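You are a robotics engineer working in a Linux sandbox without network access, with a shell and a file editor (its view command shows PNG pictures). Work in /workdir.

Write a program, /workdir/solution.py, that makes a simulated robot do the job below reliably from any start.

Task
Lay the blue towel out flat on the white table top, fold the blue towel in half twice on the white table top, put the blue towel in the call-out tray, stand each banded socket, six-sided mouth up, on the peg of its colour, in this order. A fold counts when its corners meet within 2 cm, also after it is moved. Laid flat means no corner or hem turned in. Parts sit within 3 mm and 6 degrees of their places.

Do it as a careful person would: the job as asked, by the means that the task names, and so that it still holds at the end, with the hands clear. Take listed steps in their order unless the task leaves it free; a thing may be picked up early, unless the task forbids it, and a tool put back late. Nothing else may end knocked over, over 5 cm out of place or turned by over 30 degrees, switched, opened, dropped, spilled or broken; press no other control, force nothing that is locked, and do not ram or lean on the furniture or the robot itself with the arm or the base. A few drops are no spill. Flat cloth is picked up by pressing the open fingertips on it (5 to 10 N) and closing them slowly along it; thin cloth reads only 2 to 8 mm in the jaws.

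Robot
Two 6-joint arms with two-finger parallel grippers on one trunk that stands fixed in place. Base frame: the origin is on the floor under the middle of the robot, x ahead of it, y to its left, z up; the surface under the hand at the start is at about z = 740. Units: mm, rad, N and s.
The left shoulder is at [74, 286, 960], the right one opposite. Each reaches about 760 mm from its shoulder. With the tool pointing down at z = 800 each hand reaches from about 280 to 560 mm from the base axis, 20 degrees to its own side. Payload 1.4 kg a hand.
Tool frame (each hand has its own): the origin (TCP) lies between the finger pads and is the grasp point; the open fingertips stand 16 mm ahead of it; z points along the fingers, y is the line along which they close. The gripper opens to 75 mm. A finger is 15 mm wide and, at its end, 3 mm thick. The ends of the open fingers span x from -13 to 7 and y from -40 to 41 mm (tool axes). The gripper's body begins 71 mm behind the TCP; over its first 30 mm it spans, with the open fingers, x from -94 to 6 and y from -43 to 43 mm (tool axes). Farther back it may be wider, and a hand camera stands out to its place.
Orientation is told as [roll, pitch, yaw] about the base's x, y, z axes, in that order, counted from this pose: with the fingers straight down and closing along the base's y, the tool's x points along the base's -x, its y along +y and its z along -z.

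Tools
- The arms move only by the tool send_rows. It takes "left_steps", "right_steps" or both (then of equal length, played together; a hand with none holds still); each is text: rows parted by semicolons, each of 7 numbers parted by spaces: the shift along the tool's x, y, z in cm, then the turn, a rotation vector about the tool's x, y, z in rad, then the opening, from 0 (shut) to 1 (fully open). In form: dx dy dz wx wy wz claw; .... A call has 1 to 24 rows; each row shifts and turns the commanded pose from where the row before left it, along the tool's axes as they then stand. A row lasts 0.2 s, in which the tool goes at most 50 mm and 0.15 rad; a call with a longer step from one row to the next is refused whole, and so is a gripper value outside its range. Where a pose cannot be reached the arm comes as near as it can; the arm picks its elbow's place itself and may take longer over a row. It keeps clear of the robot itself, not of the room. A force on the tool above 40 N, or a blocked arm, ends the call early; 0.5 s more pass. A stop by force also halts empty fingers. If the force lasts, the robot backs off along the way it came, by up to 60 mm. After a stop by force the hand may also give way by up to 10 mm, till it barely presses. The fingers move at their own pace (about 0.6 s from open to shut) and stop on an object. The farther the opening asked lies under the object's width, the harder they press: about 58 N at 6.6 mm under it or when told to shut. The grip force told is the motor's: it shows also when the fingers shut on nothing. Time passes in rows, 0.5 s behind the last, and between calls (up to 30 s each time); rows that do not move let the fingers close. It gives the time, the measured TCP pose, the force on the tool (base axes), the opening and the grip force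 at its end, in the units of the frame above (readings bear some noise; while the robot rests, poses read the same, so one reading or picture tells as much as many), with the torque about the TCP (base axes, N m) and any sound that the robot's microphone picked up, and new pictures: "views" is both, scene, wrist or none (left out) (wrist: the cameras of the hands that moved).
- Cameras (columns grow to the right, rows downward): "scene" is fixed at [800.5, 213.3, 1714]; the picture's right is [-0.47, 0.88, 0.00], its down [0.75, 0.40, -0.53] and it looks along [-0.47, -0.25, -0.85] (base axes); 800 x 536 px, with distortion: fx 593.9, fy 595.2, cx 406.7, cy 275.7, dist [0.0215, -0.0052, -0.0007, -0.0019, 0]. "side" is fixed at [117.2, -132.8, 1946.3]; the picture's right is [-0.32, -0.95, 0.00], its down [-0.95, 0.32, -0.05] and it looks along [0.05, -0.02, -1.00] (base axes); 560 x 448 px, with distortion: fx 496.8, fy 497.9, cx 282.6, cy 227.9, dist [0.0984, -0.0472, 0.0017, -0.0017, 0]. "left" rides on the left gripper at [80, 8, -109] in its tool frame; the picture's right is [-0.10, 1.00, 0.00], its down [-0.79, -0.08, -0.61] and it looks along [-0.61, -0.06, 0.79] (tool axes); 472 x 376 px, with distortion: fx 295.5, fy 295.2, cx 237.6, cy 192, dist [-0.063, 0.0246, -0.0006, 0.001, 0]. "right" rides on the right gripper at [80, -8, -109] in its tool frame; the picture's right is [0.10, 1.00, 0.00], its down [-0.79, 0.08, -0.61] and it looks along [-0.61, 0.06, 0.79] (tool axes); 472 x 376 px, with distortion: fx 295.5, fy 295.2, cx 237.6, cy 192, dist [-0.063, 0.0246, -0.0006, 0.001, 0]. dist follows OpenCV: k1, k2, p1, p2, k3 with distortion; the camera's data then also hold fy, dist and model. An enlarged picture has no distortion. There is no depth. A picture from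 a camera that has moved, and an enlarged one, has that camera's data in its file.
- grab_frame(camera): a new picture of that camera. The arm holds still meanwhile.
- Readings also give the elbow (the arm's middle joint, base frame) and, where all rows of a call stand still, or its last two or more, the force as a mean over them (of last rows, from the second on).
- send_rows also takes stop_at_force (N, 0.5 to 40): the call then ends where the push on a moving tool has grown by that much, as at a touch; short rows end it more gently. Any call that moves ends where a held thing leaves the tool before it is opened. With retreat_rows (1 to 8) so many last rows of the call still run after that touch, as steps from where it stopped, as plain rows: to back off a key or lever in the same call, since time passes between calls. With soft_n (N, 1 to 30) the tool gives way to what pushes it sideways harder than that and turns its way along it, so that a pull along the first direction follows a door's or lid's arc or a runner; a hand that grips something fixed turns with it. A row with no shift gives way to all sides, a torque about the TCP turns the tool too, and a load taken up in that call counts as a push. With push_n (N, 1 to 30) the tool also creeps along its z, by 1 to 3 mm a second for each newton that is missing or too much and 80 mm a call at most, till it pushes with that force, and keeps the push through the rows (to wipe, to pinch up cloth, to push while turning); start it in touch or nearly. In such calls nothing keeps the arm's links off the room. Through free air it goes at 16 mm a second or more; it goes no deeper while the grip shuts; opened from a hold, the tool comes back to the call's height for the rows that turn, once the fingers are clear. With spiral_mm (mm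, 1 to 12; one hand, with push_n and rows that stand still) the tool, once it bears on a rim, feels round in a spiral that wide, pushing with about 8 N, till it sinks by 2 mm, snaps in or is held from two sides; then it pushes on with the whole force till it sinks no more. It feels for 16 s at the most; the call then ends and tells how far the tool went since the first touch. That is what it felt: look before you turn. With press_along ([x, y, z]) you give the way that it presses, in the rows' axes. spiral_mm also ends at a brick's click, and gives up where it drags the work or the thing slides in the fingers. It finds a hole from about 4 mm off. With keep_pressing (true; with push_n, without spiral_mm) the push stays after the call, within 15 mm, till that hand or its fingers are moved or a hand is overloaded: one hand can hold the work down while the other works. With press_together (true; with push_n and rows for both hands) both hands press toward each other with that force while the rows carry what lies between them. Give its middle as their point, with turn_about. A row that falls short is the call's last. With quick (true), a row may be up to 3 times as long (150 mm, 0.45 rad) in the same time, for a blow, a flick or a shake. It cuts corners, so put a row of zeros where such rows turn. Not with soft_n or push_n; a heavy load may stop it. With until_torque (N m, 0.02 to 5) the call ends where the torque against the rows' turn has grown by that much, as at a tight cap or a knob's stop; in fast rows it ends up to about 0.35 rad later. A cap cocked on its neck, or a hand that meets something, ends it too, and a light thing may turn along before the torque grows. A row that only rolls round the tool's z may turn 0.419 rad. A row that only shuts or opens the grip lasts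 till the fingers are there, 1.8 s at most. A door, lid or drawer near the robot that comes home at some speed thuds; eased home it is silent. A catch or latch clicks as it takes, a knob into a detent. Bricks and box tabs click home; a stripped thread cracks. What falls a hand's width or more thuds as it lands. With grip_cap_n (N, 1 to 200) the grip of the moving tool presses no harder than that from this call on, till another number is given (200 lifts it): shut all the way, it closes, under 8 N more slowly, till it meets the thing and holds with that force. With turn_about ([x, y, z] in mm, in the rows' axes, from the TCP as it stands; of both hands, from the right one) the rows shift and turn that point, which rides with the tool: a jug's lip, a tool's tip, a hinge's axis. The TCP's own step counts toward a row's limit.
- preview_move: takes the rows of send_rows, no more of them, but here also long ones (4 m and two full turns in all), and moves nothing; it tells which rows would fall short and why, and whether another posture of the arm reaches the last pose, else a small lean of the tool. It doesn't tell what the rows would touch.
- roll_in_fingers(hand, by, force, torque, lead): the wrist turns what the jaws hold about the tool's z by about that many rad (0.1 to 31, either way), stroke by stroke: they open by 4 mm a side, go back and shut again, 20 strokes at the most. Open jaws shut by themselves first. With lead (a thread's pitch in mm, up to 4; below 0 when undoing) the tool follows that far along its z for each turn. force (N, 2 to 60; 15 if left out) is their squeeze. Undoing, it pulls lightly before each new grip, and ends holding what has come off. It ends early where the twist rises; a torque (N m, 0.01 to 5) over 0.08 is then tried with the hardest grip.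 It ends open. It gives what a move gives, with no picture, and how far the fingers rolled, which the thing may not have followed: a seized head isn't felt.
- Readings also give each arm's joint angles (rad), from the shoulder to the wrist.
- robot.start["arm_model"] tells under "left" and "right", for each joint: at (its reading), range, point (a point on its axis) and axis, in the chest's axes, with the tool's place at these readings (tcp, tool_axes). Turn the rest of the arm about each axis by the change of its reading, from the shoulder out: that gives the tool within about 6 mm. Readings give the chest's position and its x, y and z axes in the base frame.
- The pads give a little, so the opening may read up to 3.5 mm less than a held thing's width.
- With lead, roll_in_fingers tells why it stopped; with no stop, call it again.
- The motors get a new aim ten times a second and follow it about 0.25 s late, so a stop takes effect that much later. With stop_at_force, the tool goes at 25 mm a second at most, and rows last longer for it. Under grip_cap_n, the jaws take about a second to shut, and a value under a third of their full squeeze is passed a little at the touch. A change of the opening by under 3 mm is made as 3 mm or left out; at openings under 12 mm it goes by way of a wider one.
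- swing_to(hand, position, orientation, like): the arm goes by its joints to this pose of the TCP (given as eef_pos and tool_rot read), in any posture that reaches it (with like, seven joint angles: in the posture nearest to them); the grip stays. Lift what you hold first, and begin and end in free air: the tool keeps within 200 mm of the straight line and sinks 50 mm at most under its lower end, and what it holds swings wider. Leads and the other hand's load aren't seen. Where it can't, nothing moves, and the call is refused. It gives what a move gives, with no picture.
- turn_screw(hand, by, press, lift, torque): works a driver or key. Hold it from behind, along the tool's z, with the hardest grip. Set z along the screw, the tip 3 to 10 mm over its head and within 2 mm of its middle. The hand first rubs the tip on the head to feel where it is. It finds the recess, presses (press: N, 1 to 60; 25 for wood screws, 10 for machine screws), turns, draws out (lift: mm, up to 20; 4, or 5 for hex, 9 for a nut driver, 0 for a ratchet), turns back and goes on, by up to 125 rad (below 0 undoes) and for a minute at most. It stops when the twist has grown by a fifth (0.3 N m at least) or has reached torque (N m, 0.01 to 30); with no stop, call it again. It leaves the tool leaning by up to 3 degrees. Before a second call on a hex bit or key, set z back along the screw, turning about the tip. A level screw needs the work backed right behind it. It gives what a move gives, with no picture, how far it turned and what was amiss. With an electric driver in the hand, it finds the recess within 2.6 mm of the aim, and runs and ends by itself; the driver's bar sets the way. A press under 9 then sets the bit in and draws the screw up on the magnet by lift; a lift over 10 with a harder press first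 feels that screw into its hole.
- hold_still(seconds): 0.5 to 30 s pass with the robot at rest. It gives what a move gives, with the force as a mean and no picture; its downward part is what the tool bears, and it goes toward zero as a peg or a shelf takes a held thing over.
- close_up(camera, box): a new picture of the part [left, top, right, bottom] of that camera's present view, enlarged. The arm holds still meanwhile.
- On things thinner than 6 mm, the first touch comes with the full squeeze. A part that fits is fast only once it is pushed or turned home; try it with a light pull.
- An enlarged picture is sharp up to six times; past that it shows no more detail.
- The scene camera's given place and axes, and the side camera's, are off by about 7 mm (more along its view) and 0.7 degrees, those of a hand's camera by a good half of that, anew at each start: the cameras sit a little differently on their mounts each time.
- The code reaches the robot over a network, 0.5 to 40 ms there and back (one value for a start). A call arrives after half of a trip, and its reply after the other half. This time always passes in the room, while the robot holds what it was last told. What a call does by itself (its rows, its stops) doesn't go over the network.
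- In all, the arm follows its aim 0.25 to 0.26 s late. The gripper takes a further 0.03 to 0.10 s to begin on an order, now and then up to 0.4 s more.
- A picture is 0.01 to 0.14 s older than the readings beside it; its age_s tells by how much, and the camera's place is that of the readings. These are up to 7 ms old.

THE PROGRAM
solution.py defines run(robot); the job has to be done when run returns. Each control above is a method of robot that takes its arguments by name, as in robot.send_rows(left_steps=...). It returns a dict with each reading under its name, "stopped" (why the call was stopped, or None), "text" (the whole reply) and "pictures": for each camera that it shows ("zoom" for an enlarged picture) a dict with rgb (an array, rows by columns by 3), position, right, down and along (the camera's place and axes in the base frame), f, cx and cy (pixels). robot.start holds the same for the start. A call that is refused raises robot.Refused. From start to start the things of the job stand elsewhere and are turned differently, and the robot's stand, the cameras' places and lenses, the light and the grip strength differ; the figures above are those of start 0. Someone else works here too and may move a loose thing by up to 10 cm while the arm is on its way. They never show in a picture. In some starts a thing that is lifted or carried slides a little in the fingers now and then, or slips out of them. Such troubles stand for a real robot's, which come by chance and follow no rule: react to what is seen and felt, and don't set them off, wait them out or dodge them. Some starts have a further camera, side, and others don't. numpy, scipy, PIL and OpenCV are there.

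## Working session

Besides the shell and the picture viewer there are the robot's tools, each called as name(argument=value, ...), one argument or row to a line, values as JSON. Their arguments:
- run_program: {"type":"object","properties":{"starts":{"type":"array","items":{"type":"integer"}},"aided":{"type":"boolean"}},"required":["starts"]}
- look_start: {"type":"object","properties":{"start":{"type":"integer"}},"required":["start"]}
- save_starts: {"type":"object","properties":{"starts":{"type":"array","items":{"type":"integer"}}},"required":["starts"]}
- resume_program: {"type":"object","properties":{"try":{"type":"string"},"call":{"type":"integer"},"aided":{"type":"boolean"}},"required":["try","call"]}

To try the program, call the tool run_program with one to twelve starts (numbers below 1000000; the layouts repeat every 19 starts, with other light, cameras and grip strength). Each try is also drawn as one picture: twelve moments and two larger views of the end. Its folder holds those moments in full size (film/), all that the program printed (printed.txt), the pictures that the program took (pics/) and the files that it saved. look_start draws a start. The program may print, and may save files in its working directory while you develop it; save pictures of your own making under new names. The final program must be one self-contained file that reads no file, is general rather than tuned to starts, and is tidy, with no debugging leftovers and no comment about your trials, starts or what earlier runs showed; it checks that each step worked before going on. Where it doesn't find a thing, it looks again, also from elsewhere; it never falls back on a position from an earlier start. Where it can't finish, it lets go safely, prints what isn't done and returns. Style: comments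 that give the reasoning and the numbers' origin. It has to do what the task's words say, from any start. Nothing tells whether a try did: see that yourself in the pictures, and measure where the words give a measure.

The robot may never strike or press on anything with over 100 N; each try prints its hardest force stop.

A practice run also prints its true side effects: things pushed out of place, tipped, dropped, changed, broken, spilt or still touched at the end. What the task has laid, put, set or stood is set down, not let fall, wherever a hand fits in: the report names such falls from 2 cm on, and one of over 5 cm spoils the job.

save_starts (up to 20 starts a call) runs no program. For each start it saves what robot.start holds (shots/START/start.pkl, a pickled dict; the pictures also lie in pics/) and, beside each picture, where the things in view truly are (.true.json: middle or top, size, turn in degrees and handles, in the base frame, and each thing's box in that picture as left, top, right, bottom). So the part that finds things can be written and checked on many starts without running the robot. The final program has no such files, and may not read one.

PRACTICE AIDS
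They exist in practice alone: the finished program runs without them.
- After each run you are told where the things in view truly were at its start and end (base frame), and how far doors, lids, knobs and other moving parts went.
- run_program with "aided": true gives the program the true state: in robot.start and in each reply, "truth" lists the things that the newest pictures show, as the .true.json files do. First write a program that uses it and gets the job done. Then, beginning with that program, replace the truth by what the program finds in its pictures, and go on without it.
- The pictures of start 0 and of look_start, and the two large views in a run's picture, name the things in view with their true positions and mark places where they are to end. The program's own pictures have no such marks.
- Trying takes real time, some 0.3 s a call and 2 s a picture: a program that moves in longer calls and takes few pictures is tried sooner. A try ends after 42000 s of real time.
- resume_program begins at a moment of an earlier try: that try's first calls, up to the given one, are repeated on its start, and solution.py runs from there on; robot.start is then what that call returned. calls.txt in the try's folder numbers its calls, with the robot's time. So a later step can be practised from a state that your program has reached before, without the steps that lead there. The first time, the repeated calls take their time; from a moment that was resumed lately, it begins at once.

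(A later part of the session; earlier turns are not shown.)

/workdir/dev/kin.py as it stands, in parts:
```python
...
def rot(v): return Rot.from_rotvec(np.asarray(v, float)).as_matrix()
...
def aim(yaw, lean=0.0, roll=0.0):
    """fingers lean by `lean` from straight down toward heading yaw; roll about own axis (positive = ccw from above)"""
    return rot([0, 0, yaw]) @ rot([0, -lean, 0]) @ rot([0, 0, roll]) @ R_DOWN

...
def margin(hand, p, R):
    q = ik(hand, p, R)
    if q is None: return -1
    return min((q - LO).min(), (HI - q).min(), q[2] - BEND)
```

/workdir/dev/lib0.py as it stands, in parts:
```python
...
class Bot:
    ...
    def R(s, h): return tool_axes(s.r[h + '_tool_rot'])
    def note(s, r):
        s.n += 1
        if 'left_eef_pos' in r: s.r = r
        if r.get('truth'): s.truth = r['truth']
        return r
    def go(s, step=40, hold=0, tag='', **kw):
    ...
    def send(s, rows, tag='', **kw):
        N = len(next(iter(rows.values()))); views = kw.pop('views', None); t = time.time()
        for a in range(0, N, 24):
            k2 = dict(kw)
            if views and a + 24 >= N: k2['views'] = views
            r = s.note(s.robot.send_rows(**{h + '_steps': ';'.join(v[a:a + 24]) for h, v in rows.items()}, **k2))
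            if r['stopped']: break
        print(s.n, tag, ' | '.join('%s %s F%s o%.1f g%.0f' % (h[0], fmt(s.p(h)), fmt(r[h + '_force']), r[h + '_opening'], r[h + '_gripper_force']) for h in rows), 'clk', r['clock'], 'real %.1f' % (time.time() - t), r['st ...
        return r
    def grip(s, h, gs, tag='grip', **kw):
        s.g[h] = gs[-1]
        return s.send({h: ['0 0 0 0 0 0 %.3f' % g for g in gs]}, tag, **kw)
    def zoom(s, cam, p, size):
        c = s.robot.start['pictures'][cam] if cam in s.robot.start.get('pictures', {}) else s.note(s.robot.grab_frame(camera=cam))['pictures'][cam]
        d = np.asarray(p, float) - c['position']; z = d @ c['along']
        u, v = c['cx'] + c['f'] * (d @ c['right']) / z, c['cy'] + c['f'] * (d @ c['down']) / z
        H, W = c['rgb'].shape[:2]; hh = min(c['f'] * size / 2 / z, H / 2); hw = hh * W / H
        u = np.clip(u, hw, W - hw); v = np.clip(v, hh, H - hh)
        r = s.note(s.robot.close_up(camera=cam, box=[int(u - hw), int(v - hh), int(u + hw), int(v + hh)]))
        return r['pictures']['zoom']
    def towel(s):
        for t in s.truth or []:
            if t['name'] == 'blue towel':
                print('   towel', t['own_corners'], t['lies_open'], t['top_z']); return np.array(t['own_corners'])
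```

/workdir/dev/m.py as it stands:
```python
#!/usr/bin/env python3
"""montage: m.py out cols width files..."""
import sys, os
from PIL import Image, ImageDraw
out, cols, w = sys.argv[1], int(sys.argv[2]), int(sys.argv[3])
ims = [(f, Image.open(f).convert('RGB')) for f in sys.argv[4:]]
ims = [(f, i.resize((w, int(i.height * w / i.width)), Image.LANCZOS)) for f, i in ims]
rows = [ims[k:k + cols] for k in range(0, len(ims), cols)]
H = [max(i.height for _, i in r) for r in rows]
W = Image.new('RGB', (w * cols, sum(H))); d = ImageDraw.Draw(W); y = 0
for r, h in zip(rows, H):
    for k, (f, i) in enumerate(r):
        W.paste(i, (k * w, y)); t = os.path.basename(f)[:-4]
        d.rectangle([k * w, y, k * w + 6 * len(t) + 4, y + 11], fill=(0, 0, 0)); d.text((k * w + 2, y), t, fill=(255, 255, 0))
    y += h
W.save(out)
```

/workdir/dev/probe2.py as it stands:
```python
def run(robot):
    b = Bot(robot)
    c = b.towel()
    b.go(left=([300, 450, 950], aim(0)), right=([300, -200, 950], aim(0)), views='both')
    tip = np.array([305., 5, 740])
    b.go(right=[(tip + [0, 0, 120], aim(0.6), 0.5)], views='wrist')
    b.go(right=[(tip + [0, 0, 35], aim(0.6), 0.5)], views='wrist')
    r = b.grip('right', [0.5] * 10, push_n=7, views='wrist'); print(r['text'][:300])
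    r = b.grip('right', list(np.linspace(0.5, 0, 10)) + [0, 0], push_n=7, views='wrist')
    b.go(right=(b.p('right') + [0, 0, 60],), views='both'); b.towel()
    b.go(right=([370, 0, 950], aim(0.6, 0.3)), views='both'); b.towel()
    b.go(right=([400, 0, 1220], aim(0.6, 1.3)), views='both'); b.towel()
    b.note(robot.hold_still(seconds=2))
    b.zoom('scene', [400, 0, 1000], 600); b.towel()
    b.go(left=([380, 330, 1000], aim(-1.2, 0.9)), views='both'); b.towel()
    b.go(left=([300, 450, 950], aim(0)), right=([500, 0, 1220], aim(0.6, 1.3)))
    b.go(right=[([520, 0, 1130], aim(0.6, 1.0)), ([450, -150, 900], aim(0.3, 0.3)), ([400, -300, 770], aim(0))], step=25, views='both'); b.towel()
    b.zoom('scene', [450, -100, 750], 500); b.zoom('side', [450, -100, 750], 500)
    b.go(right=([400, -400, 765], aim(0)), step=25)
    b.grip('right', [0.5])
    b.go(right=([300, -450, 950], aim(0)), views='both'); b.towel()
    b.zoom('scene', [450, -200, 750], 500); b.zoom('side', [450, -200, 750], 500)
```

run_program(
  starts=[2],
  aided=true,
)

```text
start 2: the program ran to its end; ended at 35 s after 21 calls; force stops 0; side effects: none; picture: runs/003_start2/film.png
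truly, at the start (base frame, mm): blue towel middle [380.0, 92.0, 767.0], its own corners [[462.0, 195.0, 753.0], [400.0, 82.0, 741.0], [299.0, -4.0, 742.0], [324.0, 102.0, 741.0]], 16% lying open; white table top top [500.0, -170.0, 740.0], turned 90.0 degrees; call-out tray top [479.0, 380.0, 744.0], turned -90.0 degrees; red banded socket middle [196.0, 151.0, 755.0], turned 7.0 degrees; blue banded socket middle [246.0, 448.0, 755.0], turned 126.0 degrees; green banded socket middle [198.0, 424.0, 755.0], turned -66.0 degrees; yellow banded socket middle [247.0, 384.0, 755.0], turned -179.0 degrees; purple banded socket middle [266.0, 524.0, 755.0], turned -11.0 degrees; orange banded socket middle [204.0, 477.0, 755.0], turned -163.0 degrees; white banded socket middle [264.0, 282.0, 755.0], turned -129.0 degrees; black banded socket middle [192.0, 309.0, 755.0], turned 75.0 degrees; pink banded socket middle [246.0, 113.0, 755.0], turned -145.0 degrees; call-out tray middle [445.0, 380.0, 754.0], turned -90.0 degrees
truly, at the end (base frame, mm): blue towel middle [379.0, 89.0, 764.0], its own corners [[461.0, 195.0, 753.0], [400.0, 82.0, 741.0], [301.0, -16.0, 742.0], [318.0, 93.0, 741.0]], 17% lying open; white table top top [500.0, -170.0, 740.0], turned 90.0 degrees; call-out tray top [479.0, 380.0, 744.0], turned -90.0 degrees; red banded socket middle [196.0, 151.0, 755.0], turned 7.0 degrees; blue banded socket middle [246.0, 448.0, 755.0], turned 126.0 degrees; green banded socket middle [198.0, 424.0, 755.0], turned -66.0 degrees; yellow banded socket middle [247.0, 384.0, 755.0], turned -179.0 degrees; purple banded socket middle [266.0, 524.0, 755.0], turned -11.0 degrees; orange banded socket middle [204.0, 477.0, 755.0], turned -163.0 degrees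; white banded socket middle [264.0, 282.0, 755.0], turned -129.0 degrees; black banded socket middle [192.0, 309.0, 755.0], turned 75.0 degrees; pink banded socket middle [246.0, 113.0, 755.0], turned -145.0 degrees; call-out tray middle [445.0, 380.0, 754.0], turned -90.0 degrees; folded orange t-shirt middle [371.0, -739.0, 769.0], turned -89.0 degrees; folded orange t-shirt middle [388.0, -734.0, 749.0], turned -91.0 degrees
   towel [[462.0, 195.0, 753.0], [400.0, 82.0, 741.0], [299.0, -4.0, 742.0], [324.0, 102.0, 741.0]] 0.16 828.0
1  l [299.7,449.8,951. ] F[-1.8,-1.3,-0.6] o75.0 g0 | r [ 298.2,-199.9, 948.5] F[2.7,1.9,0.4] o75.0 g0 clk 1.8 real 2.4 
2  r [306.1,  5. ,860.9] F[-4.5,-5.2, 0.1] o38.0 g0 clk 3.5 real 1.4 
3  r [304.3,  4.7,777.5] F[0.1,0.2,1. ] o38.0 g0 clk 4.7 real 1.9 
4 grip r [303.4,  4.3,758.6] F[-0.8,-0.9, 9.8] o38.0 g0 clk 7.2 real 7.9 
clock: 7.2
left_eef_pos: [299.8, 449.5, 950.9]
left_tool_rot: [0.002, 0.0, 0.0]
left_force: [1.0, 0.1, 0.0]
left_mean force: [1.67, 0.9, 0.31]
left_wrist_torque: [0.0, 0.05, 0.01]
left_opening: 75.0
left_gripper_force: 0.1
left_joint angles: [-0.483, 0.19, 0.0, 1.731, 1.218, 1.571, -0.483]
left_elbo
5 grip r [300.3,  6.8,758.4] F[ 2.7, 3.7,10.6] o0.0 g43 clk 10.7 real 14.1 
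6  r [301.3,  3.8,811.2] F[ 0.1,-0.4,-2.3] o0.0 g43 clk 11.7 real 3.6 
   towel [[461.0, 195.0, 753.0], [400.0, 82.0, 741.0], [301.0, -16.0, 742.0], [318.0, 93.0, 741.0]] 0.17 820.0
7  r [370.1, -0.2,950.3] F[-1.7,-1.9,-2.8] o0.0 g43 clk 13.0 real 2.3 
   towel [[461.0, 195.0, 753.0], [400.0, 82.0, 741.0], [301.0, -16.0, 742.0], [318.0, 93.0, 741.0]] 0.17 820.0
8  r [ 398. ,   1.2,1221.6] F[3.7,3.7,4.2] o0.0 g42 clk 15.3 real 2.4 
   towel [[461.0, 195.0, 753.0], [400.0, 82.0, 741.0], [301.0, -16.0, 742.0], [318.0, 93.0, 741.0]] 0.17 820.0
   towel [[461.0, 195.0, 753.0], [400.0, 82.0, 741.0], [301.0, -16.0, 742.0], [318.0, 93.0, 741.0]] 0.17 820.0
11  l [379.4,331.4,999.7] F[-4.3,-3.6,-1.4] o75.0 g0 clk 20.8 real 2.8 
   towel [[461.0, 195.0, 753.0], [400.0, 82.0, 741.0], [301.0, -16.0, 742.0], [318.0, 93.0, 741.0]] 0.17 820.0
12  l [301.1,448.7,948.8] F[-4.2,-3. ,-1.1] o75.0 g0 | r [ 501. ,  -0.4,1221.3] F[-4.3,-2.9,-5.1] o0.0 g43 clk 23.7 real 2.3 
14  r [ 399.8,-301.7, 771.4] F[0.9,0.1,1.1] o0.0 g43 clk 29.8 real 5.4 
   towel [[461.0, 195.0, 753.0], [400.0, 82.0, 741.0], [301.0, -16.0, 742.0], [318.0, 93.0, 741.0]] 0.17 820.0
17  r [ 400.2,-401. , 765.1] F[-4.9, 1.7, 1.5] o0.0 g43 clk 31.2 real 1.0 
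18 grip r [ 399.7,-400.9, 765. ] F[ 1.8,-1.6,-1.4] o38.0 g0 clk 32.7 real 1.0 
19  r [ 300.9,-452.9, 948.6] F[-0.2,-0.7,-1.7] o38.0 g0 clk 34.4 real 2.0 
   towel [[461.0, 195.0, 753.0], [400.0, 82.0, 741.0], [301.0, -16.0, 742.0], [318.0, 93.0, 741.0]] 0.17 820.0
```

```bash
cd /workdir/runs/003_start2/pics; ls *.png | tr '\n' ' '; ../../../dev/m.py /workdir/tmp/a.png 3 472 $(ls 00[1-6]_right.png)
```

```text
000_left.png 000_right.png 000_scene.png 000_side.png 001_left.png 001_right.png 001_scene.png 002_right.png 003_right.png 004_right.png 006_right.png 007_right.png 007_scene.png 008_right.png 008_scene.png 009_right.png 009_scene.png 011_zoom.png 012_left.png 012_scene.png 016_right.png 016_scene.png 017_zoom.png 018_zoom.png 021_right.png 021_scene.png 022_zoom.png 023_zoom.png 
```

View /workdir/tmp/a.png

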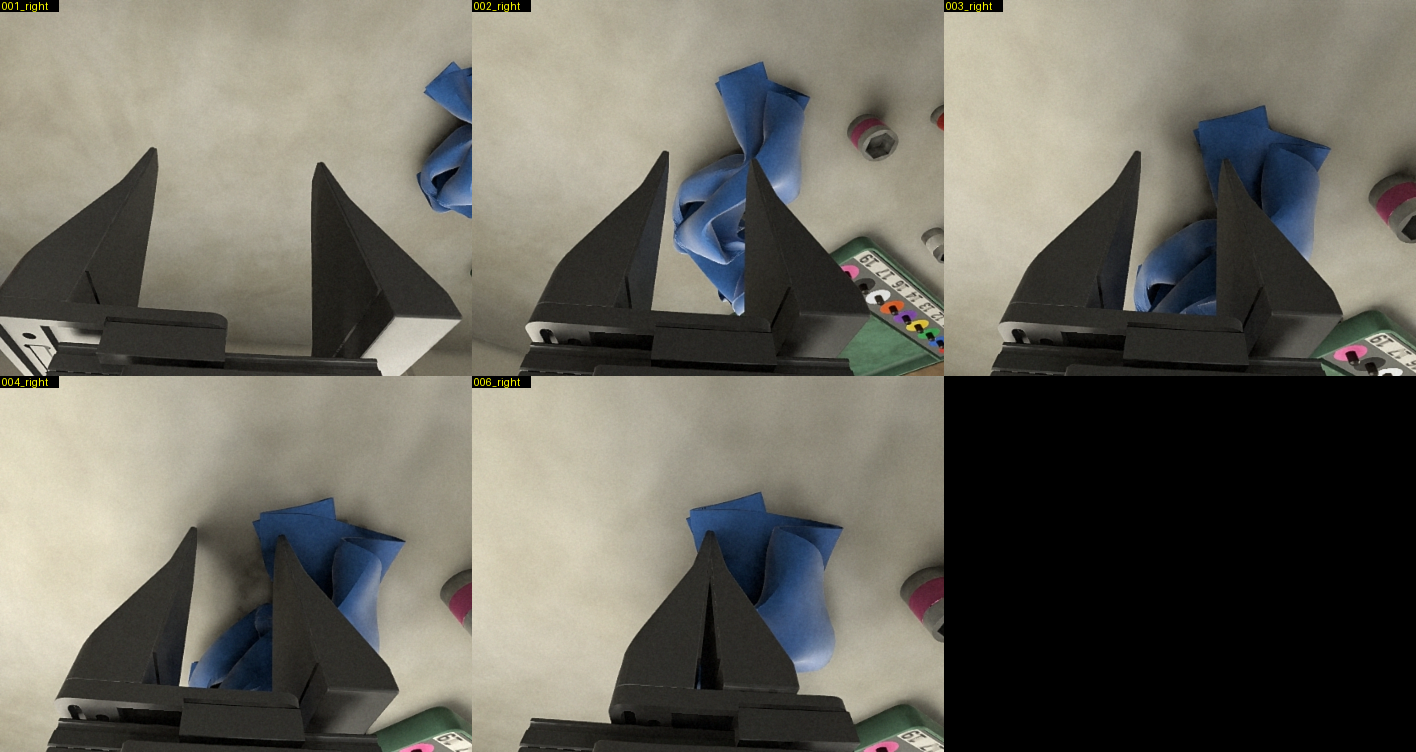

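```bash
cd /workdir && sed -i 's/tip = np.array(\[305., 5, 740\])/tip = np.array([285., 22, 740])/; s/; print(r\[.text.\]\[:300\])//' dev/probe2.py && sed -i 's/aim(0.6), 0.5)/aim(0.6), 0.4)/g; s/\[0.5\] \* 10/[0.4] * 7/; s/np.linspace(0.5, 0, 10)/np.linspace(0.4, 0, 8)/' dev/probe2.py && cat dev/kin.py dev/lib0.py dev/probe2.py > solution.py
```

```text
(no output)
```

run_program(
  starts=[2],
  aided=true,
)

```text
start 2: the program ran to its end; ended at 33 s after 21 calls; force stops 0; side effects: none; picture: runs/004_start2/film.png
truly, at the start (base frame, mm): blue towel middle [380.0, 92.0, 767.0], its own corners [[462.0, 195.0, 753.0], [400.0, 82.0, 741.0], [299.0, -4.0, 742.0], [324.0, 102.0, 741.0]], 16% lying open; white table top top [500.0, -170.0, 740.0], turned 90.0 degrees; call-out tray top [479.0, 380.0, 744.0], turned -90.0 degrees; red banded socket middle [196.0, 151.0, 755.0], turned 7.0 degrees; blue banded socket middle [246.0, 448.0, 755.0], turned 126.0 degrees; green banded socket middle [198.0, 424.0, 755.0], turned -66.0 degrees; yellow banded socket middle [247.0, 384.0, 755.0], turned -179.0 degrees; purple banded socket middle [266.0, 524.0, 755.0], turned -11.0 degrees; orange banded socket middle [204.0, 477.0, 755.0], turned -163.0 degrees; white banded socket middle [264.0, 282.0, 755.0], turned -129.0 degrees; black banded socket middle [192.0, 309.0, 755.0], turned 75.0 degrees; pink banded socket middle [246.0, 113.0, 755.0], turned -145.0 degrees; call-out tray middle [445.0, 380.0, 754.0], turned -90.0 degrees
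truly, at the end (base frame, mm): blue towel middle [488.0, -218.0, 750.0], its own corners [[551.0, 14.0, 741.0], [470.0, -155.0, 756.0], [430.0, -355.0, 741.0], [492.0, -278.0, 741.0]], 42% lying open; white table top top [500.0, -170.0, 740.0], turned 90.0 degrees; call-out tray top [479.0, 380.0, 744.0], turned -90.0 degrees; red banded socket middle [196.0, 151.0, 755.0], turned 7.0 degrees; blue banded socket middle [246.0, 448.0, 755.0], turned 126.0 degrees; green banded socket middle [198.0, 424.0, 755.0], turned -66.0 degrees; yellow banded socket middle [247.0, 384.0, 755.0], turned -179.0 degrees; purple banded socket middle [266.0, 524.0, 755.0], turned -11.0 degrees; orange banded socket middle [204.0, 477.0, 755.0], turned -163.0 degrees; white banded socket middle [264.0, 282.0, 755.0], turned -129.0 degrees; black banded socket middle [192.0, 309.0, 755.0], turned 75.0 degrees; pink banded socket middle [246.0, 113.0, 755.0], turned -145.0 degrees; call-out tray middle [445.0, 380.0, 754.0], turned -90.0 degrees; folded orange t-shirt middle [371.0, -739.0, 769.0], turned -89.0 degrees; folded orange t-shirt middle [388.0, -734.0, 749.0], turned -91.0 degrees
   towel [[462.0, 195.0, 753.0], [400.0, 82.0, 741.0], [299.0, -4.0, 742.0], [324.0, 102.0, 741.0]] 0.16 828.0
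1  l [299.8,449.7,951.4] F[2. ,0.3,1.3] o75.0 g0 | r [ 297.9,-200.3, 949. ] F[ 2.7, 1.9,-0.5] o75.0 g0 clk 1.8 real 2.3 
2  r [286.7, 22.3,860.4] F[-3.4,-5.9, 0.6] o29.4 g0 clk 3.5 real 1.5 
3  r [284.6, 21.7,777.2] F[-0.5,-0.3, 1.6] o29.4 g0 clk 4.7 real 1.7 
4 grip r [282.9, 21.4,759.8] F[2.7,3.8,6.4] o29.4 g0 clk 6.8 real 7.4 
5 grip r [281.4, 21.8,760.6] F[-2.7,-4.9, 3.4] o11.7 g0 clk 9.1 real 8.7 stopped in row 6 (right hand): the held thing left the tool; the commanded pose is now the measured one
6  r [281.5, 20.8,817.4] F[-0.5,-0.7,-3.2] o1.8 g16 clk 10.1 real 3.5 
   towel [[460.0, 196.0, 753.0], [400.0, 82.0, 741.0], [324.0, 5.0, 742.0], [299.0, 99.0, 741.0]] 0.16 828.0
7  r [367.9,  1.1,950. ] F[-2.4,-1.2,-2.6] o1.8 g16 clk 11.6 real 5.9 
   towel [[460.0, 197.0, 749.0], [400.0, 82.0, 741.0], [419.0, -8.0, 880.0], [338.0, 33.0, 876.0]] 0.14 955.0
8  r [ 399.1,   0.4,1219.6] F[-1.2,-0.6,-3.4] o1.8 g16 clk 13.8 real 6.8 
   towel [[437.0, 97.0, 813.0], [421.0, 41.0, 861.0], [455.0, -36.0, 1182.0], [434.0, 3.0, 1063.0]] 0.13 1233.0
   towel [[442.0, 51.0, 808.0], [430.0, 10.0, 862.0], [454.0, -40.0, 1186.0], [432.0, -11.0, 1066.0]] 0.11 1233.0
11  l [ 380.1, 330.5,1000. ] F[-3.5,-3.7,-2.5] o75.0 g0 clk 19.3 real 7.6 
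   towel [[441.0, 61.0, 809.0], [424.0, 9.0, 862.0], [455.0, -40.0, 1186.0], [432.0, -11.0, 1066.0]] 0.11 1233.0
12  l [300.7,449. ,948.9] F[-4.4,-1.8,-2.3] o75.0 g0 | r [ 501.4,  -0.7,1222.6] F[-4.5,-1.2,-5.7] o1.8 g16 clk 22.2 real 8.1 
14  r [ 406.1,-299.7, 771.2] F[1.2,0.1,1.4] o1.6 g16 clk 28.3 real 19.6 
   towel [[551.0, 52.0, 741.0], [507.0, -61.0, 760.0], [434.0, -264.0, 741.0], [505.0, -197.0, 741.0]] 0.38 780.0
17  r [ 399.4,-400.5, 765.1] F[-2.1, 0.3,-0.6] o1.6 g16 clk 29.9 real 5.0 
18 grip r [ 399. ,-401.2, 764.1] F[0.4,0. ,0.4] o37.7 g0 clk 31.0 real 2.9 
19  r [ 300.7,-452.2, 949.4] F[ 0.9,-0.4,-1.8] o37.7 g0 clk 32.7 real 3.7 
   towel [[551.0, 14.0, 741.0], [470.0, -155.0, 756.0], [430.0, -355.0, 741.0], [492.0, -278.0, 741.0]] 0.42 775.0
```

```bash
cd /workdir/runs/004_start2/pics; ls *.png | tr '\n' ' '; ../../../dev/m.py /workdir/tmp/a.png 3 520 003_right.png 006_right.png 007_right.png 009_right.png 011_zoom.png 012_left.png 017_zoom.png 022_zoom.png 023_zoom.png
```

```text
000_left.png 000_right.png 000_scene.png 000_side.png 001_left.png 001_right.png 001_scene.png 002_right.png 003_right.png 004_right.png 006_right.png 007_right.png 007_scene.png 008_right.png 008_scene.png 009_right.png 009_scene.png 011_zoom.png 012_left.png 012_scene.png 016_right.png 016_scene.png 017_zoom.png 018_zoom.png 021_right.png 021_scene.png 022_zoom.png 023_zoom.png 
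```

View /workdir/tmp/a.png

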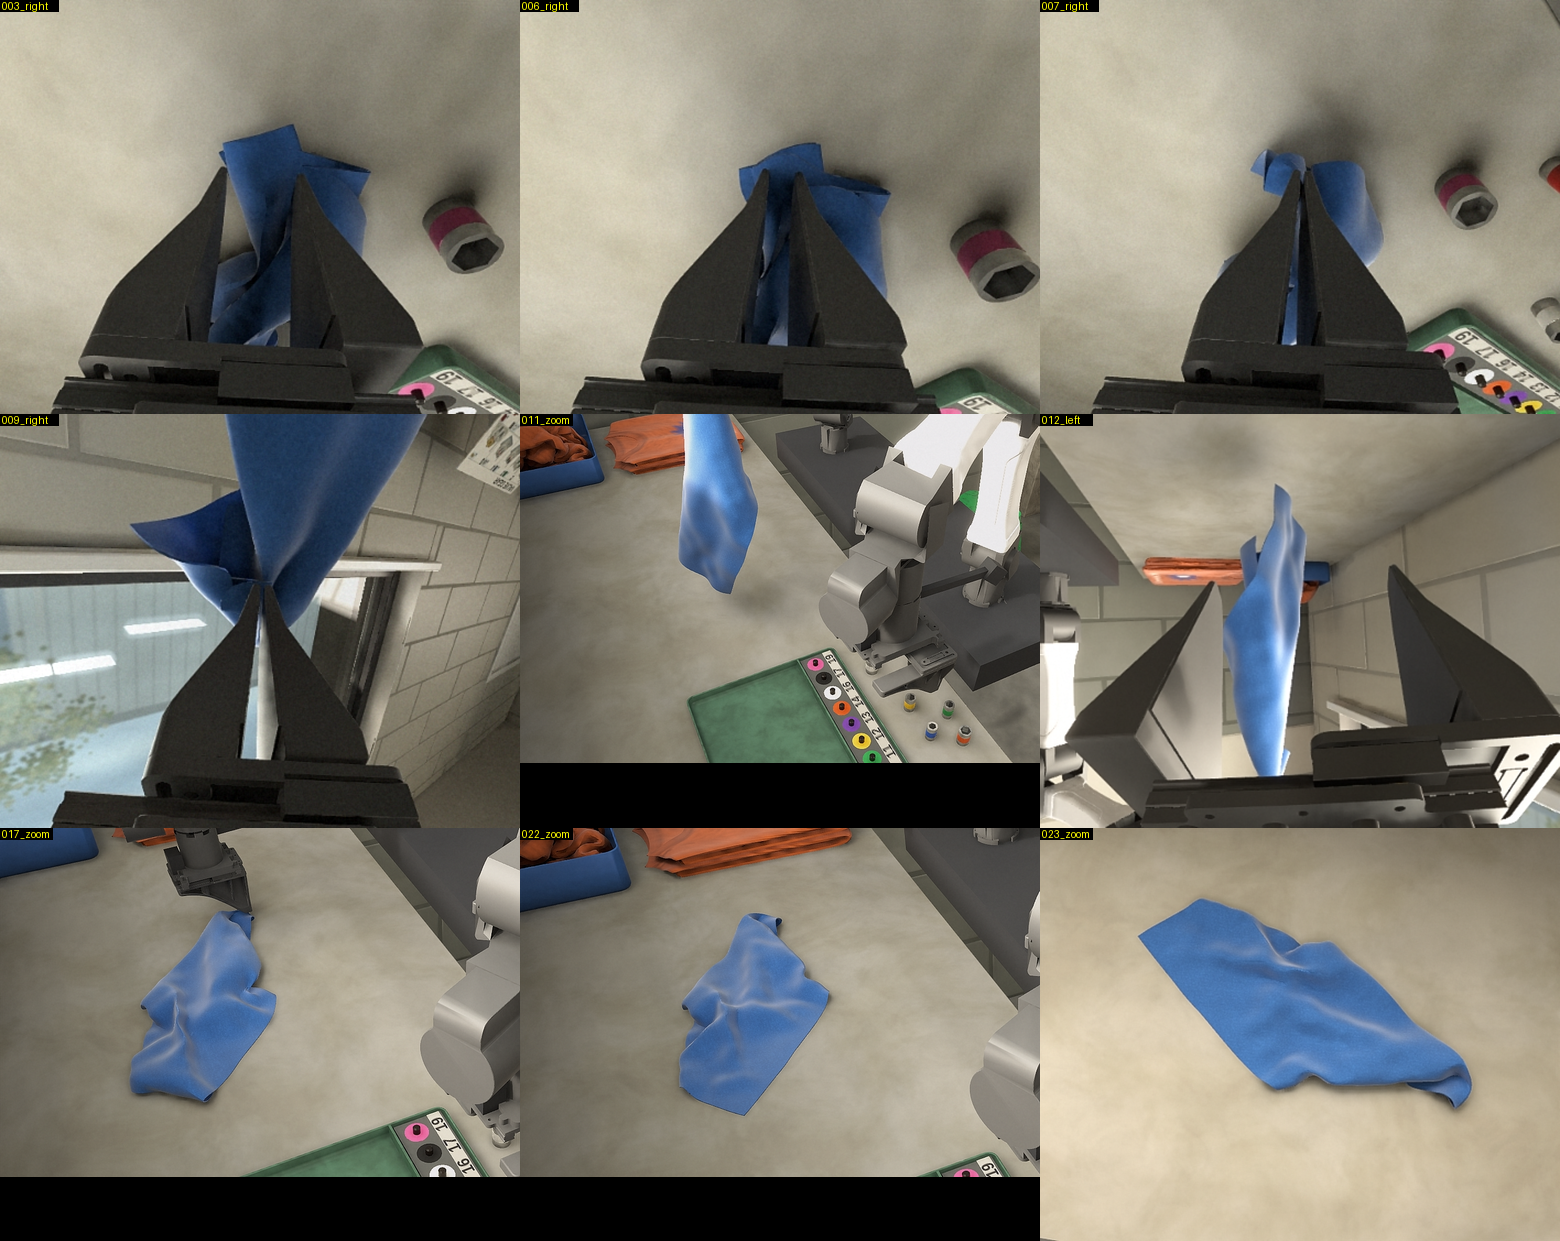

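```bash
cd /workdir; which gcc g++ cc clang tcc rustc go; python3 -m pip list 2>/dev/null | head -40; cat > dev/probe3.py <<'EOF'
def pinch(b, h, tip, R, o=0.35, views=None):
    """tip: point on the table where the finger ends meet"""
    p = np.asarray(tip, float) - R @ [-3, 0, 16]
    b.go(**{h: [(p + [0, 0, 90], R, o), (p + [0, 0, 16], R, o)]}, views=views)
    down = [float(v) for v in R.T @ [0, 0, -1.]]
    b.grip(h, [o] * 7, push_n=6, press_along=down)
    gs = list(np.linspace(o, 0, 7))[1:] + [0]
    r = b.grip(h, gs, push_n=6, press_along=down, views=views)
    if r['stopped']: b.grip(h, [0, 0])
def run(robot):
    b = Bot(robot)
    c = b.towel()
    d = np.array([-0.25, -0.97, 0])
    pinch(b, 'left', c[0] + 25 * d, aim(-0.55, 0.45, -1.2), views='wrist')
    b.go(left=(b.p('left') + [0, 0, 60],), views='wrist'); b.towel()
    b.go(left=[([480, -60, 950], aim(-0.6, 0.6, -0.6)), ([430, 0, 1260], aim(-0.6, 1.35))], views='wrist'); b.towel()
    b.go(right=([330, -330, 950], aim(1.0, 0.95)), views='both'); b.towel()
    b.note(robot.hold_still(seconds=2))
    b.zoom('scene', [430, 0, 950], 600); b.towel()
    for yaw in (-1.4, 0.2, 0.6):
        b.go(left=([430, 0, 1260], aim(yaw, 1.35)), hold=5); b.note(robot.grab_frame(camera='right')); b.towel()
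        b.zoom('scene', [430, 0, 950], 600)
EOF
cat dev/kin.py dev/lib0.py dev/probe3.py > solution.py
```

```text
which: no gcc in (/usr/local/sbin:/usr/local/bin:/usr/sbin:/usr/bin:/sbin:/bin)
which: no g++ in (/usr/local/sbin:/usr/local/bin:/usr/sbin:/usr/bin:/sbin:/bin)
which: no cc in (/usr/local/sbin:/usr/local/bin:/usr/sbin:/usr/bin:/sbin:/bin)
which: no clang in (/usr/local/sbin:/usr/local/bin:/usr/sbin:/usr/bin:/sbin:/bin)
which: no tcc in (/usr/local/sbin:/usr/local/bin:/usr/sbin:/usr/bin:/sbin:/bin)
which: no rustc in (/usr/local/sbin:/usr/local/bin:/usr/sbin:/usr/bin:/sbin:/bin)
which: no go in (/usr/local/sbin:/usr/local/bin:/usr/sbin:/usr/bin:/sbin:/bin)
```

resume_program(
  try="004_start2",
  call=19,
  aided=true,
)

```text
start 2: the program ran to its end; ended at 59 s after 17 calls; force stops 0; side effects: none; picture: runs/005_start2/film.png
truly, at the start (base frame, mm): blue towel middle [380.0, 92.0, 767.0], its own corners [[462.0, 195.0, 753.0], [400.0, 82.0, 741.0], [299.0, -4.0, 742.0], [324.0, 102.0, 741.0]], 16% lying open; white table top top [500.0, -170.0, 740.0], turned 90.0 degrees; call-out tray top [479.0, 380.0, 744.0], turned -90.0 degrees; red banded socket middle [196.0, 151.0, 755.0], turned 7.0 degrees; blue banded socket middle [246.0, 448.0, 755.0], turned 126.0 degrees; green banded socket middle [198.0, 424.0, 755.0], turned -66.0 degrees; yellow banded socket middle [247.0, 384.0, 755.0], turned -179.0 degrees; purple banded socket middle [266.0, 524.0, 755.0], turned -11.0 degrees; orange banded socket middle [204.0, 477.0, 755.0], turned -163.0 degrees; white banded socket middle [264.0, 282.0, 755.0], turned -129.0 degrees; black banded socket middle [192.0, 309.0, 755.0], turned 75.0 degrees; pink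 banded socket middle [246.0, 113.0, 755.0], turned -145.0 degrees; call-out tray middle [445.0, 380.0, 754.0], turned -90.0 degrees
truly, at the end (base frame, mm): blue towel middle [489.0, -218.0, 750.0], its own corners [[564.0, 11.0, 741.0], [470.0, -153.0, 756.0], [430.0, -355.0, 741.0], [492.0, -278.0, 741.0]], 42% lying open; white table top top [500.0, -170.0, 740.0], turned 90.0 degrees; call-out tray top [479.0, 380.0, 744.0], turned -90.0 degrees; red banded socket middle [196.0, 151.0, 755.0], turned 7.0 degrees; blue banded socket middle [246.0, 448.0, 755.0], turned 126.0 degrees; green banded socket middle [198.0, 424.0, 755.0], turned -66.0 degrees; yellow banded socket middle [247.0, 384.0, 755.0], turned -179.0 degrees; purple banded socket middle [266.0, 524.0, 755.0], turned -11.0 degrees; orange banded socket middle [204.0, 477.0, 755.0], turned -163.0 degrees; white banded socket middle [264.0, 282.0, 755.0], turned -129.0 degrees; black banded socket middle [192.0, 309.0, 755.0], turned 75.0 degrees; pink banded socket middle [246.0, 113.0, 755.0], turned -145.0 degrees
   towel [[551.0, 14.0, 741.0], [470.0, -155.0, 756.0], [430.0, -355.0, 741.0], [492.0, -278.0, 741.0]] 0.42 775.0
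1  l [540.8, -2.2,773. ] F[-0.3,-0.1, 2.4] o26.0 g0 clk 36.5 real 2.5 
2 grip l [540.3, -1.1,759.9] F[-7.9, 4.9, 9.8] o26.2 g0 clk 38.5 real 3.0 
3 grip l [545.8, -3.7,754.6] F[-1.3,-0.5, 6.1] o0.0 g42 clk 41.4 real 7.5 
4  l [541.9, -1.1,805.7] F[-1.8, 0.6,-1.9] o0.0 g43 clk 42.3 real 1.7 
   towel [[564.0, 11.0, 741.0], [470.0, -153.0, 756.0], [430.0, -355.0, 741.0], [492.0, -278.0, 741.0]] 0.42 775.0
5  l [ 432.1,  -1.8,1260.7] F[ 3.2,-2.1, 4.3] o0.0 g42 clk 45.5 real 2.4 
   towel [[564.0, 11.0, 741.0], [470.0, -153.0, 756.0], [430.0, -355.0, 741.0], [492.0, -278.0, 741.0]] 0.42 775.0
6  r [ 328.9,-327.6, 951.7] F[ 0.9,-1.2, 0.5] o37.7 g0 clk 48.3 real 2.9 
   towel [[564.0, 11.0, 741.0], [470.0, -153.0, 756.0], [430.0, -355.0, 741.0], [492.0, -278.0, 741.0]] 0.42 775.0
   towel [[564.0, 11.0, 741.0], [470.0, -153.0, 756.0], [430.0, -355.0, 741.0], [492.0, -278.0, 741.0]] 0.42 775.0
9  l [ 428.8,   2.1,1260.8] F[-2.8, 0.6,-4.4] o0.0 g43 clk 53.8 real 1.8 
   towel [[564.0, 11.0, 741.0], [470.0, -153.0, 756.0], [430.0, -355.0, 741.0], [492.0, -278.0, 741.0]] 0.42 775.0
   UNREACHABLE left [ 430.,   0.,1260.]
12  l [ 429.8,   0.9,1259.6] F[-1. , 0.5,-1.3] o0.0 g42 clk 58.0 real 2.6 
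   towel [[564.0, 11.0, 741.0], [470.0, -153.0, 756.0], [430.0, -355.0, 741.0], [492.0, -278.0, 741.0]] 0.42 775.0
   UNREACHABLE left [ 430.,   0.,1260.]
15  l [ 430.1,   0.7,1259.3] F[-1.1, 2.1,-1.2] o0.0 g42 clk 58.7 real 0.5 
   towel [[564.0, 11.0, 741.0], [470.0, -153.0, 756.0], [430.0, -355.0, 741.0], [492.0, -278.0, 741.0]] 0.42 775.0
```

View /workdir/tmp/a.png

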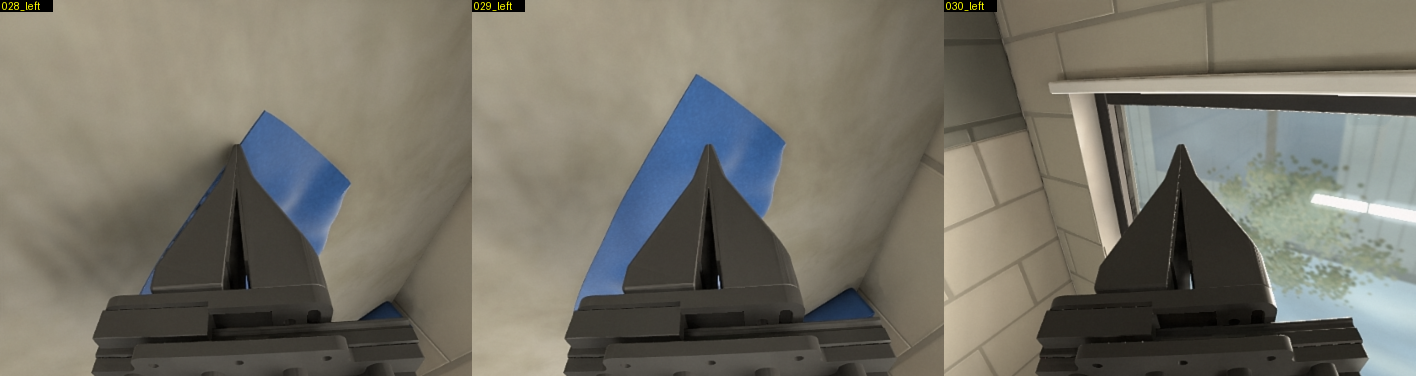

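```bash
cd /workdir
cat > dev/probe4.py <<'EOF'
import pickle
def run(robot):
    b = Bot(robot); rng = np.random.default_rng(1); data = []
    tray = [t for t in b.truth if t['name'] == 'call-out tray' and 'top' in t][0]
    a = np.radians(tray['yaw'] + 90); u = np.array([np.cos(a), np.sin(a), 0]); v = np.array([-u[1], u[0], 0])
    rail = np.array(tray['top']) - 115 * u
    park = {'left': ([250, 480, 960], aim(0.6)), 'right': ([250, -480, 960], aim(-0.6))}
    b.go(**park)
    for c in ('scene', 'side'):
        data.append(('fix', c, b.zoom(c, rail, 520))); data.append(('fix', c, b.zoom(c, rail, 300)))
    for h in ('left', 'right'):
        k = 0
        while k < 26:
            R = aim(a + rng.uniform(-1.2, 1.2), rng.uniform(-0.3, 0.8), 0) @ rot([rng.uniform(-0.3, 0.3), 0, 0])
            look = R @ np.array([-0.61 + 0.79 * 0.25, 0, 0.79 + 0.61 * 0.25]); look /= np.linalg.norm(look)
            cam = rail + v * rng.uniform(-60, 60) - look * rng.uniform(230, 400)
            p = cam - R @ [80, 0, -109]
            if margin(h, p, R) < 0.1 or p[2] < 840 or cam[0] < 170 or cam[2] < 860 or p[0] < 240: continue
            r = b.go(**{h: (p, R)}, hold=1, views='wrist'); k += 1
            data.append((h, {k: v for k, v in r.items() if k != 'pictures'}, r['pictures'][h]))
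        b.go(**{h: park[h]})
    pickle.dump((robot.start['truth'], data), open('cal.pkl', 'wb'))
EOF
sed -i 's/^        print(s.n, tag/        if not getattr(s, "quiet", 0): print(s.n, tag/' dev/lib0.py; sed -i 's/b = Bot(robot); rng/b = Bot(robot); b.quiet = 1; rng/' dev/probe4.py
cat dev/kin.py dev/lib0.py dev/probe4.py > solution.py
```

```text
(no output)
```

run_program(
  starts=[0,1],
  aided=true,
)

```text
start 0: the program ran to its end; ended at 131 s after 59 calls; force stops 0; side effects: none; picture: runs/006_start0/film.png
truly, at the start (base frame, mm): blue towel middle [450.0, -269.0, 765.0], its own corners [[493.0, -145.0, 741.0], [457.0, -258.0, 741.0], [417.0, -411.0, 742.0], [390.0, -253.0, 741.0]], 21% lying open; white table top top [500.0, -470.0, 740.0], turned 90.0 degrees; call-out tray top [479.0, 80.0, 744.0], turned -90.0 degrees; red banded socket middle [203.0, -159.0, 755.0], turned -57.0 degrees; blue banded socket middle [264.0, 17.0, 755.0], turned 99.0 degrees; green banded socket middle [253.0, -31.0, 755.0], turned -4.0 degrees; yellow banded socket middle [247.0, -96.0, 755.0], turned -84.0 degrees; purple banded socket middle [213.0, 262.0, 755.0], turned 42.0 degrees; orange banded socket middle [261.0, 158.0, 755.0], turned -83.0 degrees; white banded socket middle [242.0, 60.0, 755.0], turned -63.0 degrees; black banded socket middle [262.0, 109.0, 755.0], turned 71.0 degrees; pink banded socket middle [190.0, 132.0, 755.0], turned -86.0 degrees; call-out tray middle [445.0, 80.0, 754.0], turned -90.0 degrees; guide plate middle [276.0, 425.0, 748.0], turned -90.0 degrees
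truly, at the end (base frame, mm): blue towel middle [450.0, -269.0, 765.0], its own corners [[493.0, -145.0, 741.0], [457.0, -258.0, 741.0], [417.0, -411.0, 742.0], [390.0, -253.0, 741.0]], 21% lying open; white table top top [500.0, -470.0, 740.0], turned 90.0 degrees; call-out tray top [479.0, 80.0, 744.0], turned -90.0 degrees; red banded socket middle [203.0, -159.0, 755.0], turned -57.0 degrees; blue banded socket middle [264.0, 17.0, 755.0], turned 99.0 degrees; green banded socket middle [253.0, -31.0, 755.0], turned -4.0 degrees; yellow banded socket middle [247.0, -96.0, 755.0], turned -84.0 degrees; purple banded socket middle [213.0, 262.0, 755.0], turned 42.0 degrees; orange banded socket middle [261.0, 158.0, 755.0], turned -83.0 degrees; white banded socket middle [242.0, 60.0, 755.0], turned -63.0 degrees; black banded socket middle [262.0, 109.0, 755.0], turned 71.0 degrees; pink banded socket middle [190.0, 132.0, 755.0], turned -86.0 degrees; rocker arm middle [254.0, 503.0, 745.0], turned -90.0 degrees; guide plate middle [276.0, 425.0, 748.0], turned -90.0 degrees; rocker arm middle [254.0, 555.0, 745.0], turned -90.0 degrees; spring retainer middle [225.0, 627.0, 744.0], turned -90.0 degrees

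start 1: the program ran to its end; ended at 131 s after 59 calls; force stops 0; side effects: none; picture: runs/006_start1/film.png
truly, at the start (base frame, mm): blue towel middle [369.0, -295.0, 761.0], its own corners [[455.0, -197.0, 748.0], [378.0, -284.0, 741.0], [327.0, -428.0, 742.0], [255.0, -271.0, 741.0]], 22% lying open; white table top top [500.0, -470.0, 740.0], turned 90.0 degrees; call-out tray top [479.0, 80.0, 744.0], turned -90.0 degrees; red banded socket middle [251.0, 128.0, 755.0], turned 60.0 degrees; blue banded socket middle [233.0, -102.0, 755.0], turned -81.0 degrees; green banded socket middle [263.0, 217.0, 755.0], turned -73.0 degrees; yellow banded socket middle [205.0, 182.0, 755.0], turned 134.0 degrees; purple banded socket middle [267.0, 45.0, 755.0], turned -121.0 degrees; orange banded socket middle [230.0, -203.0, 755.0], turned -12.0 degrees; white banded socket middle [200.0, 98.0, 755.0], turned -6.0 degrees; black banded socket middle [190.0, -6.0, 755.0], turned -87.0 degrees; pink banded socket middle [207.0, 271.0, 755.0], turned -130.0 degrees; call-out tray middle [445.0, 80.0, 754.0], turned -90.0 degrees
truly, at the end (base frame, mm): blue towel middle [369.0, -295.0, 761.0], its own corners [[455.0, -197.0, 748.0], [378.0, -284.0, 741.0], [327.0, -428.0, 742.0], [255.0, -271.0, 741.0]], 22% lying open; white table top top [500.0, -470.0, 740.0], turned 90.0 degrees; call-out tray top [479.0, 80.0, 744.0], turned -90.0 degrees; red banded socket middle [251.0, 128.0, 755.0], turned 60.0 degrees; blue banded socket middle [233.0, -102.0, 755.0], turned -81.0 degrees; green banded socket middle [263.0, 217.0, 755.0], turned -73.0 degrees; yellow banded socket middle [205.0, 182.0, 755.0], turned 134.0 degrees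; purple banded socket middle [267.0, 45.0, 755.0], turned -121.0 degrees; orange banded socket middle [230.0, -203.0, 755.0], turned -12.0 degrees; white banded socket middle [200.0, 98.0, 755.0], turned -6.0 degrees; black banded socket middle [190.0, -6.0, 755.0], turned -87.0 degrees; pink banded socket middle [207.0, 271.0, 755.0], turned -130.0 degrees; rocker arm middle [254.0, 555.0, 745.0], turned -90.0 degrees; guide plate middle [276.0, 425.0, 748.0], turned -90.0 degrees; cork gasket middle [432.0, 515.0, 749.0], turned -90.0 degrees
```

```bash
cd /workdir; ls runs; ls runs/*start0 runs/*start1; ls *.pkl
```

```text
002_start2
003_start2
004_start2
005_start2
006_start0
006_start1
runs/006_start0:
cal.pkl
calls.txt
film
film.png
pics
printed.txt
solution.py

runs/006_start1:
cal.pkl
calls.txt
film
film.png
pics
printed.txt
solution.pyls: cannot access '*.pkl': No such file or directory
```

```bash
cd /workdir; ls -l --time-style=full-iso runs/006_start*/printed.txt runs/006_start*/pics/00[02]_*.png | cut -c25-; cat > dev/cal1.py <<'EOF'
import pickle, numpy as np, cv2
from PIL import Image
tr, data = pickle.load(open('/workdir/runs/006_start0/cal.pkl', 'rb'))
def project(c, P):
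    d = np.asarray(P, float) - c['position']
    z = d @ c['along']; x = d @ c['right'] / z; y = d @ c['down'] / z
    if 'dist' in c:
        k1, k2, p1, p2, k3 = c['dist']; r2 = x * x + y * y; k = 1 + k1 * r2 + k2 * r2 * r2
        x, y = x * k + 2 * p1 * x * y + p2 * (r2 + 2 * x * x), y * k + p1 * (r2 + 2 * y * y) + 2 * p2 * x * y
    return np.stack([c['cx'] + c['f'] * x, c['cy'] + c.get('fy', c['f']) * y], -1)
def ortho(c, x0, x1, y0, y1, z, s=3):
    X, Y = np.meshgrid(np.arange(x1, x0, -1 / s), np.arange(y1, y0, -1 / s), indexing='ij')
    uv = project(c, np.stack([X, Y, np.full_like(X, z)], -1)).astype(np.float32)
    return cv2.remap(c['rgb'], uv[..., 0], uv[..., 1], cv2.INTER_CUBIC)
if __name__ == '__main__':
    ims = [ortho(d[2], 290, 410, -110, 270, 750, 2) for d in [data[0], data[2]] + data[4:9] + data[30:35]]
    Image.fromarray(np.vstack([np.hstack(ims[k:k + 2]) for k in range(0, 12, 2)])).save('/workdir/tmp/a.png')
EOF
python3 dev/cal1.py
```

```text
 225051 1970-01-01 00:00:00.000000000 +0000 runs/006_start0/pics/000_left.png
 247611 1970-01-01 00:00:00.000000000 +0000 runs/006_start0/pics/000_right.png
 623111 1970-01-01 00:00:00.000000000 +0000 runs/006_start0/pics/000_scene.png
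 317340 1970-01-01 00:00:00.000000000 +0000 runs/006_start0/pics/000_side.png
 615820 1970-01-01 00:00:00.000000000 +0000 runs/006_start0/pics/002_zoom.png
      0 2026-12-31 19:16:05.381325831 +0000 runs/006_start0/printed.txt
 279579 1970-01-01 00:00:00.000000000 +0000 runs/006_start1/pics/000_left.png
 231523 1970-01-01 00:00:00.000000000 +0000 runs/006_start1/pics/000_right.png
 591026 1970-01-01 00:00:00.000000000 +0000 runs/006_start1/pics/000_scene.png
 354450 1970-01-01 00:00:00.000000000 +0000 runs/006_start1/pics/000_side.png
 600924 1970-01-01 00:00:00.000000000 +0000 runs/006_start1/pics/002_zoom.png
      0 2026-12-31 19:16:04.874003860 +0000 runs/006_start1/printed.txt
```

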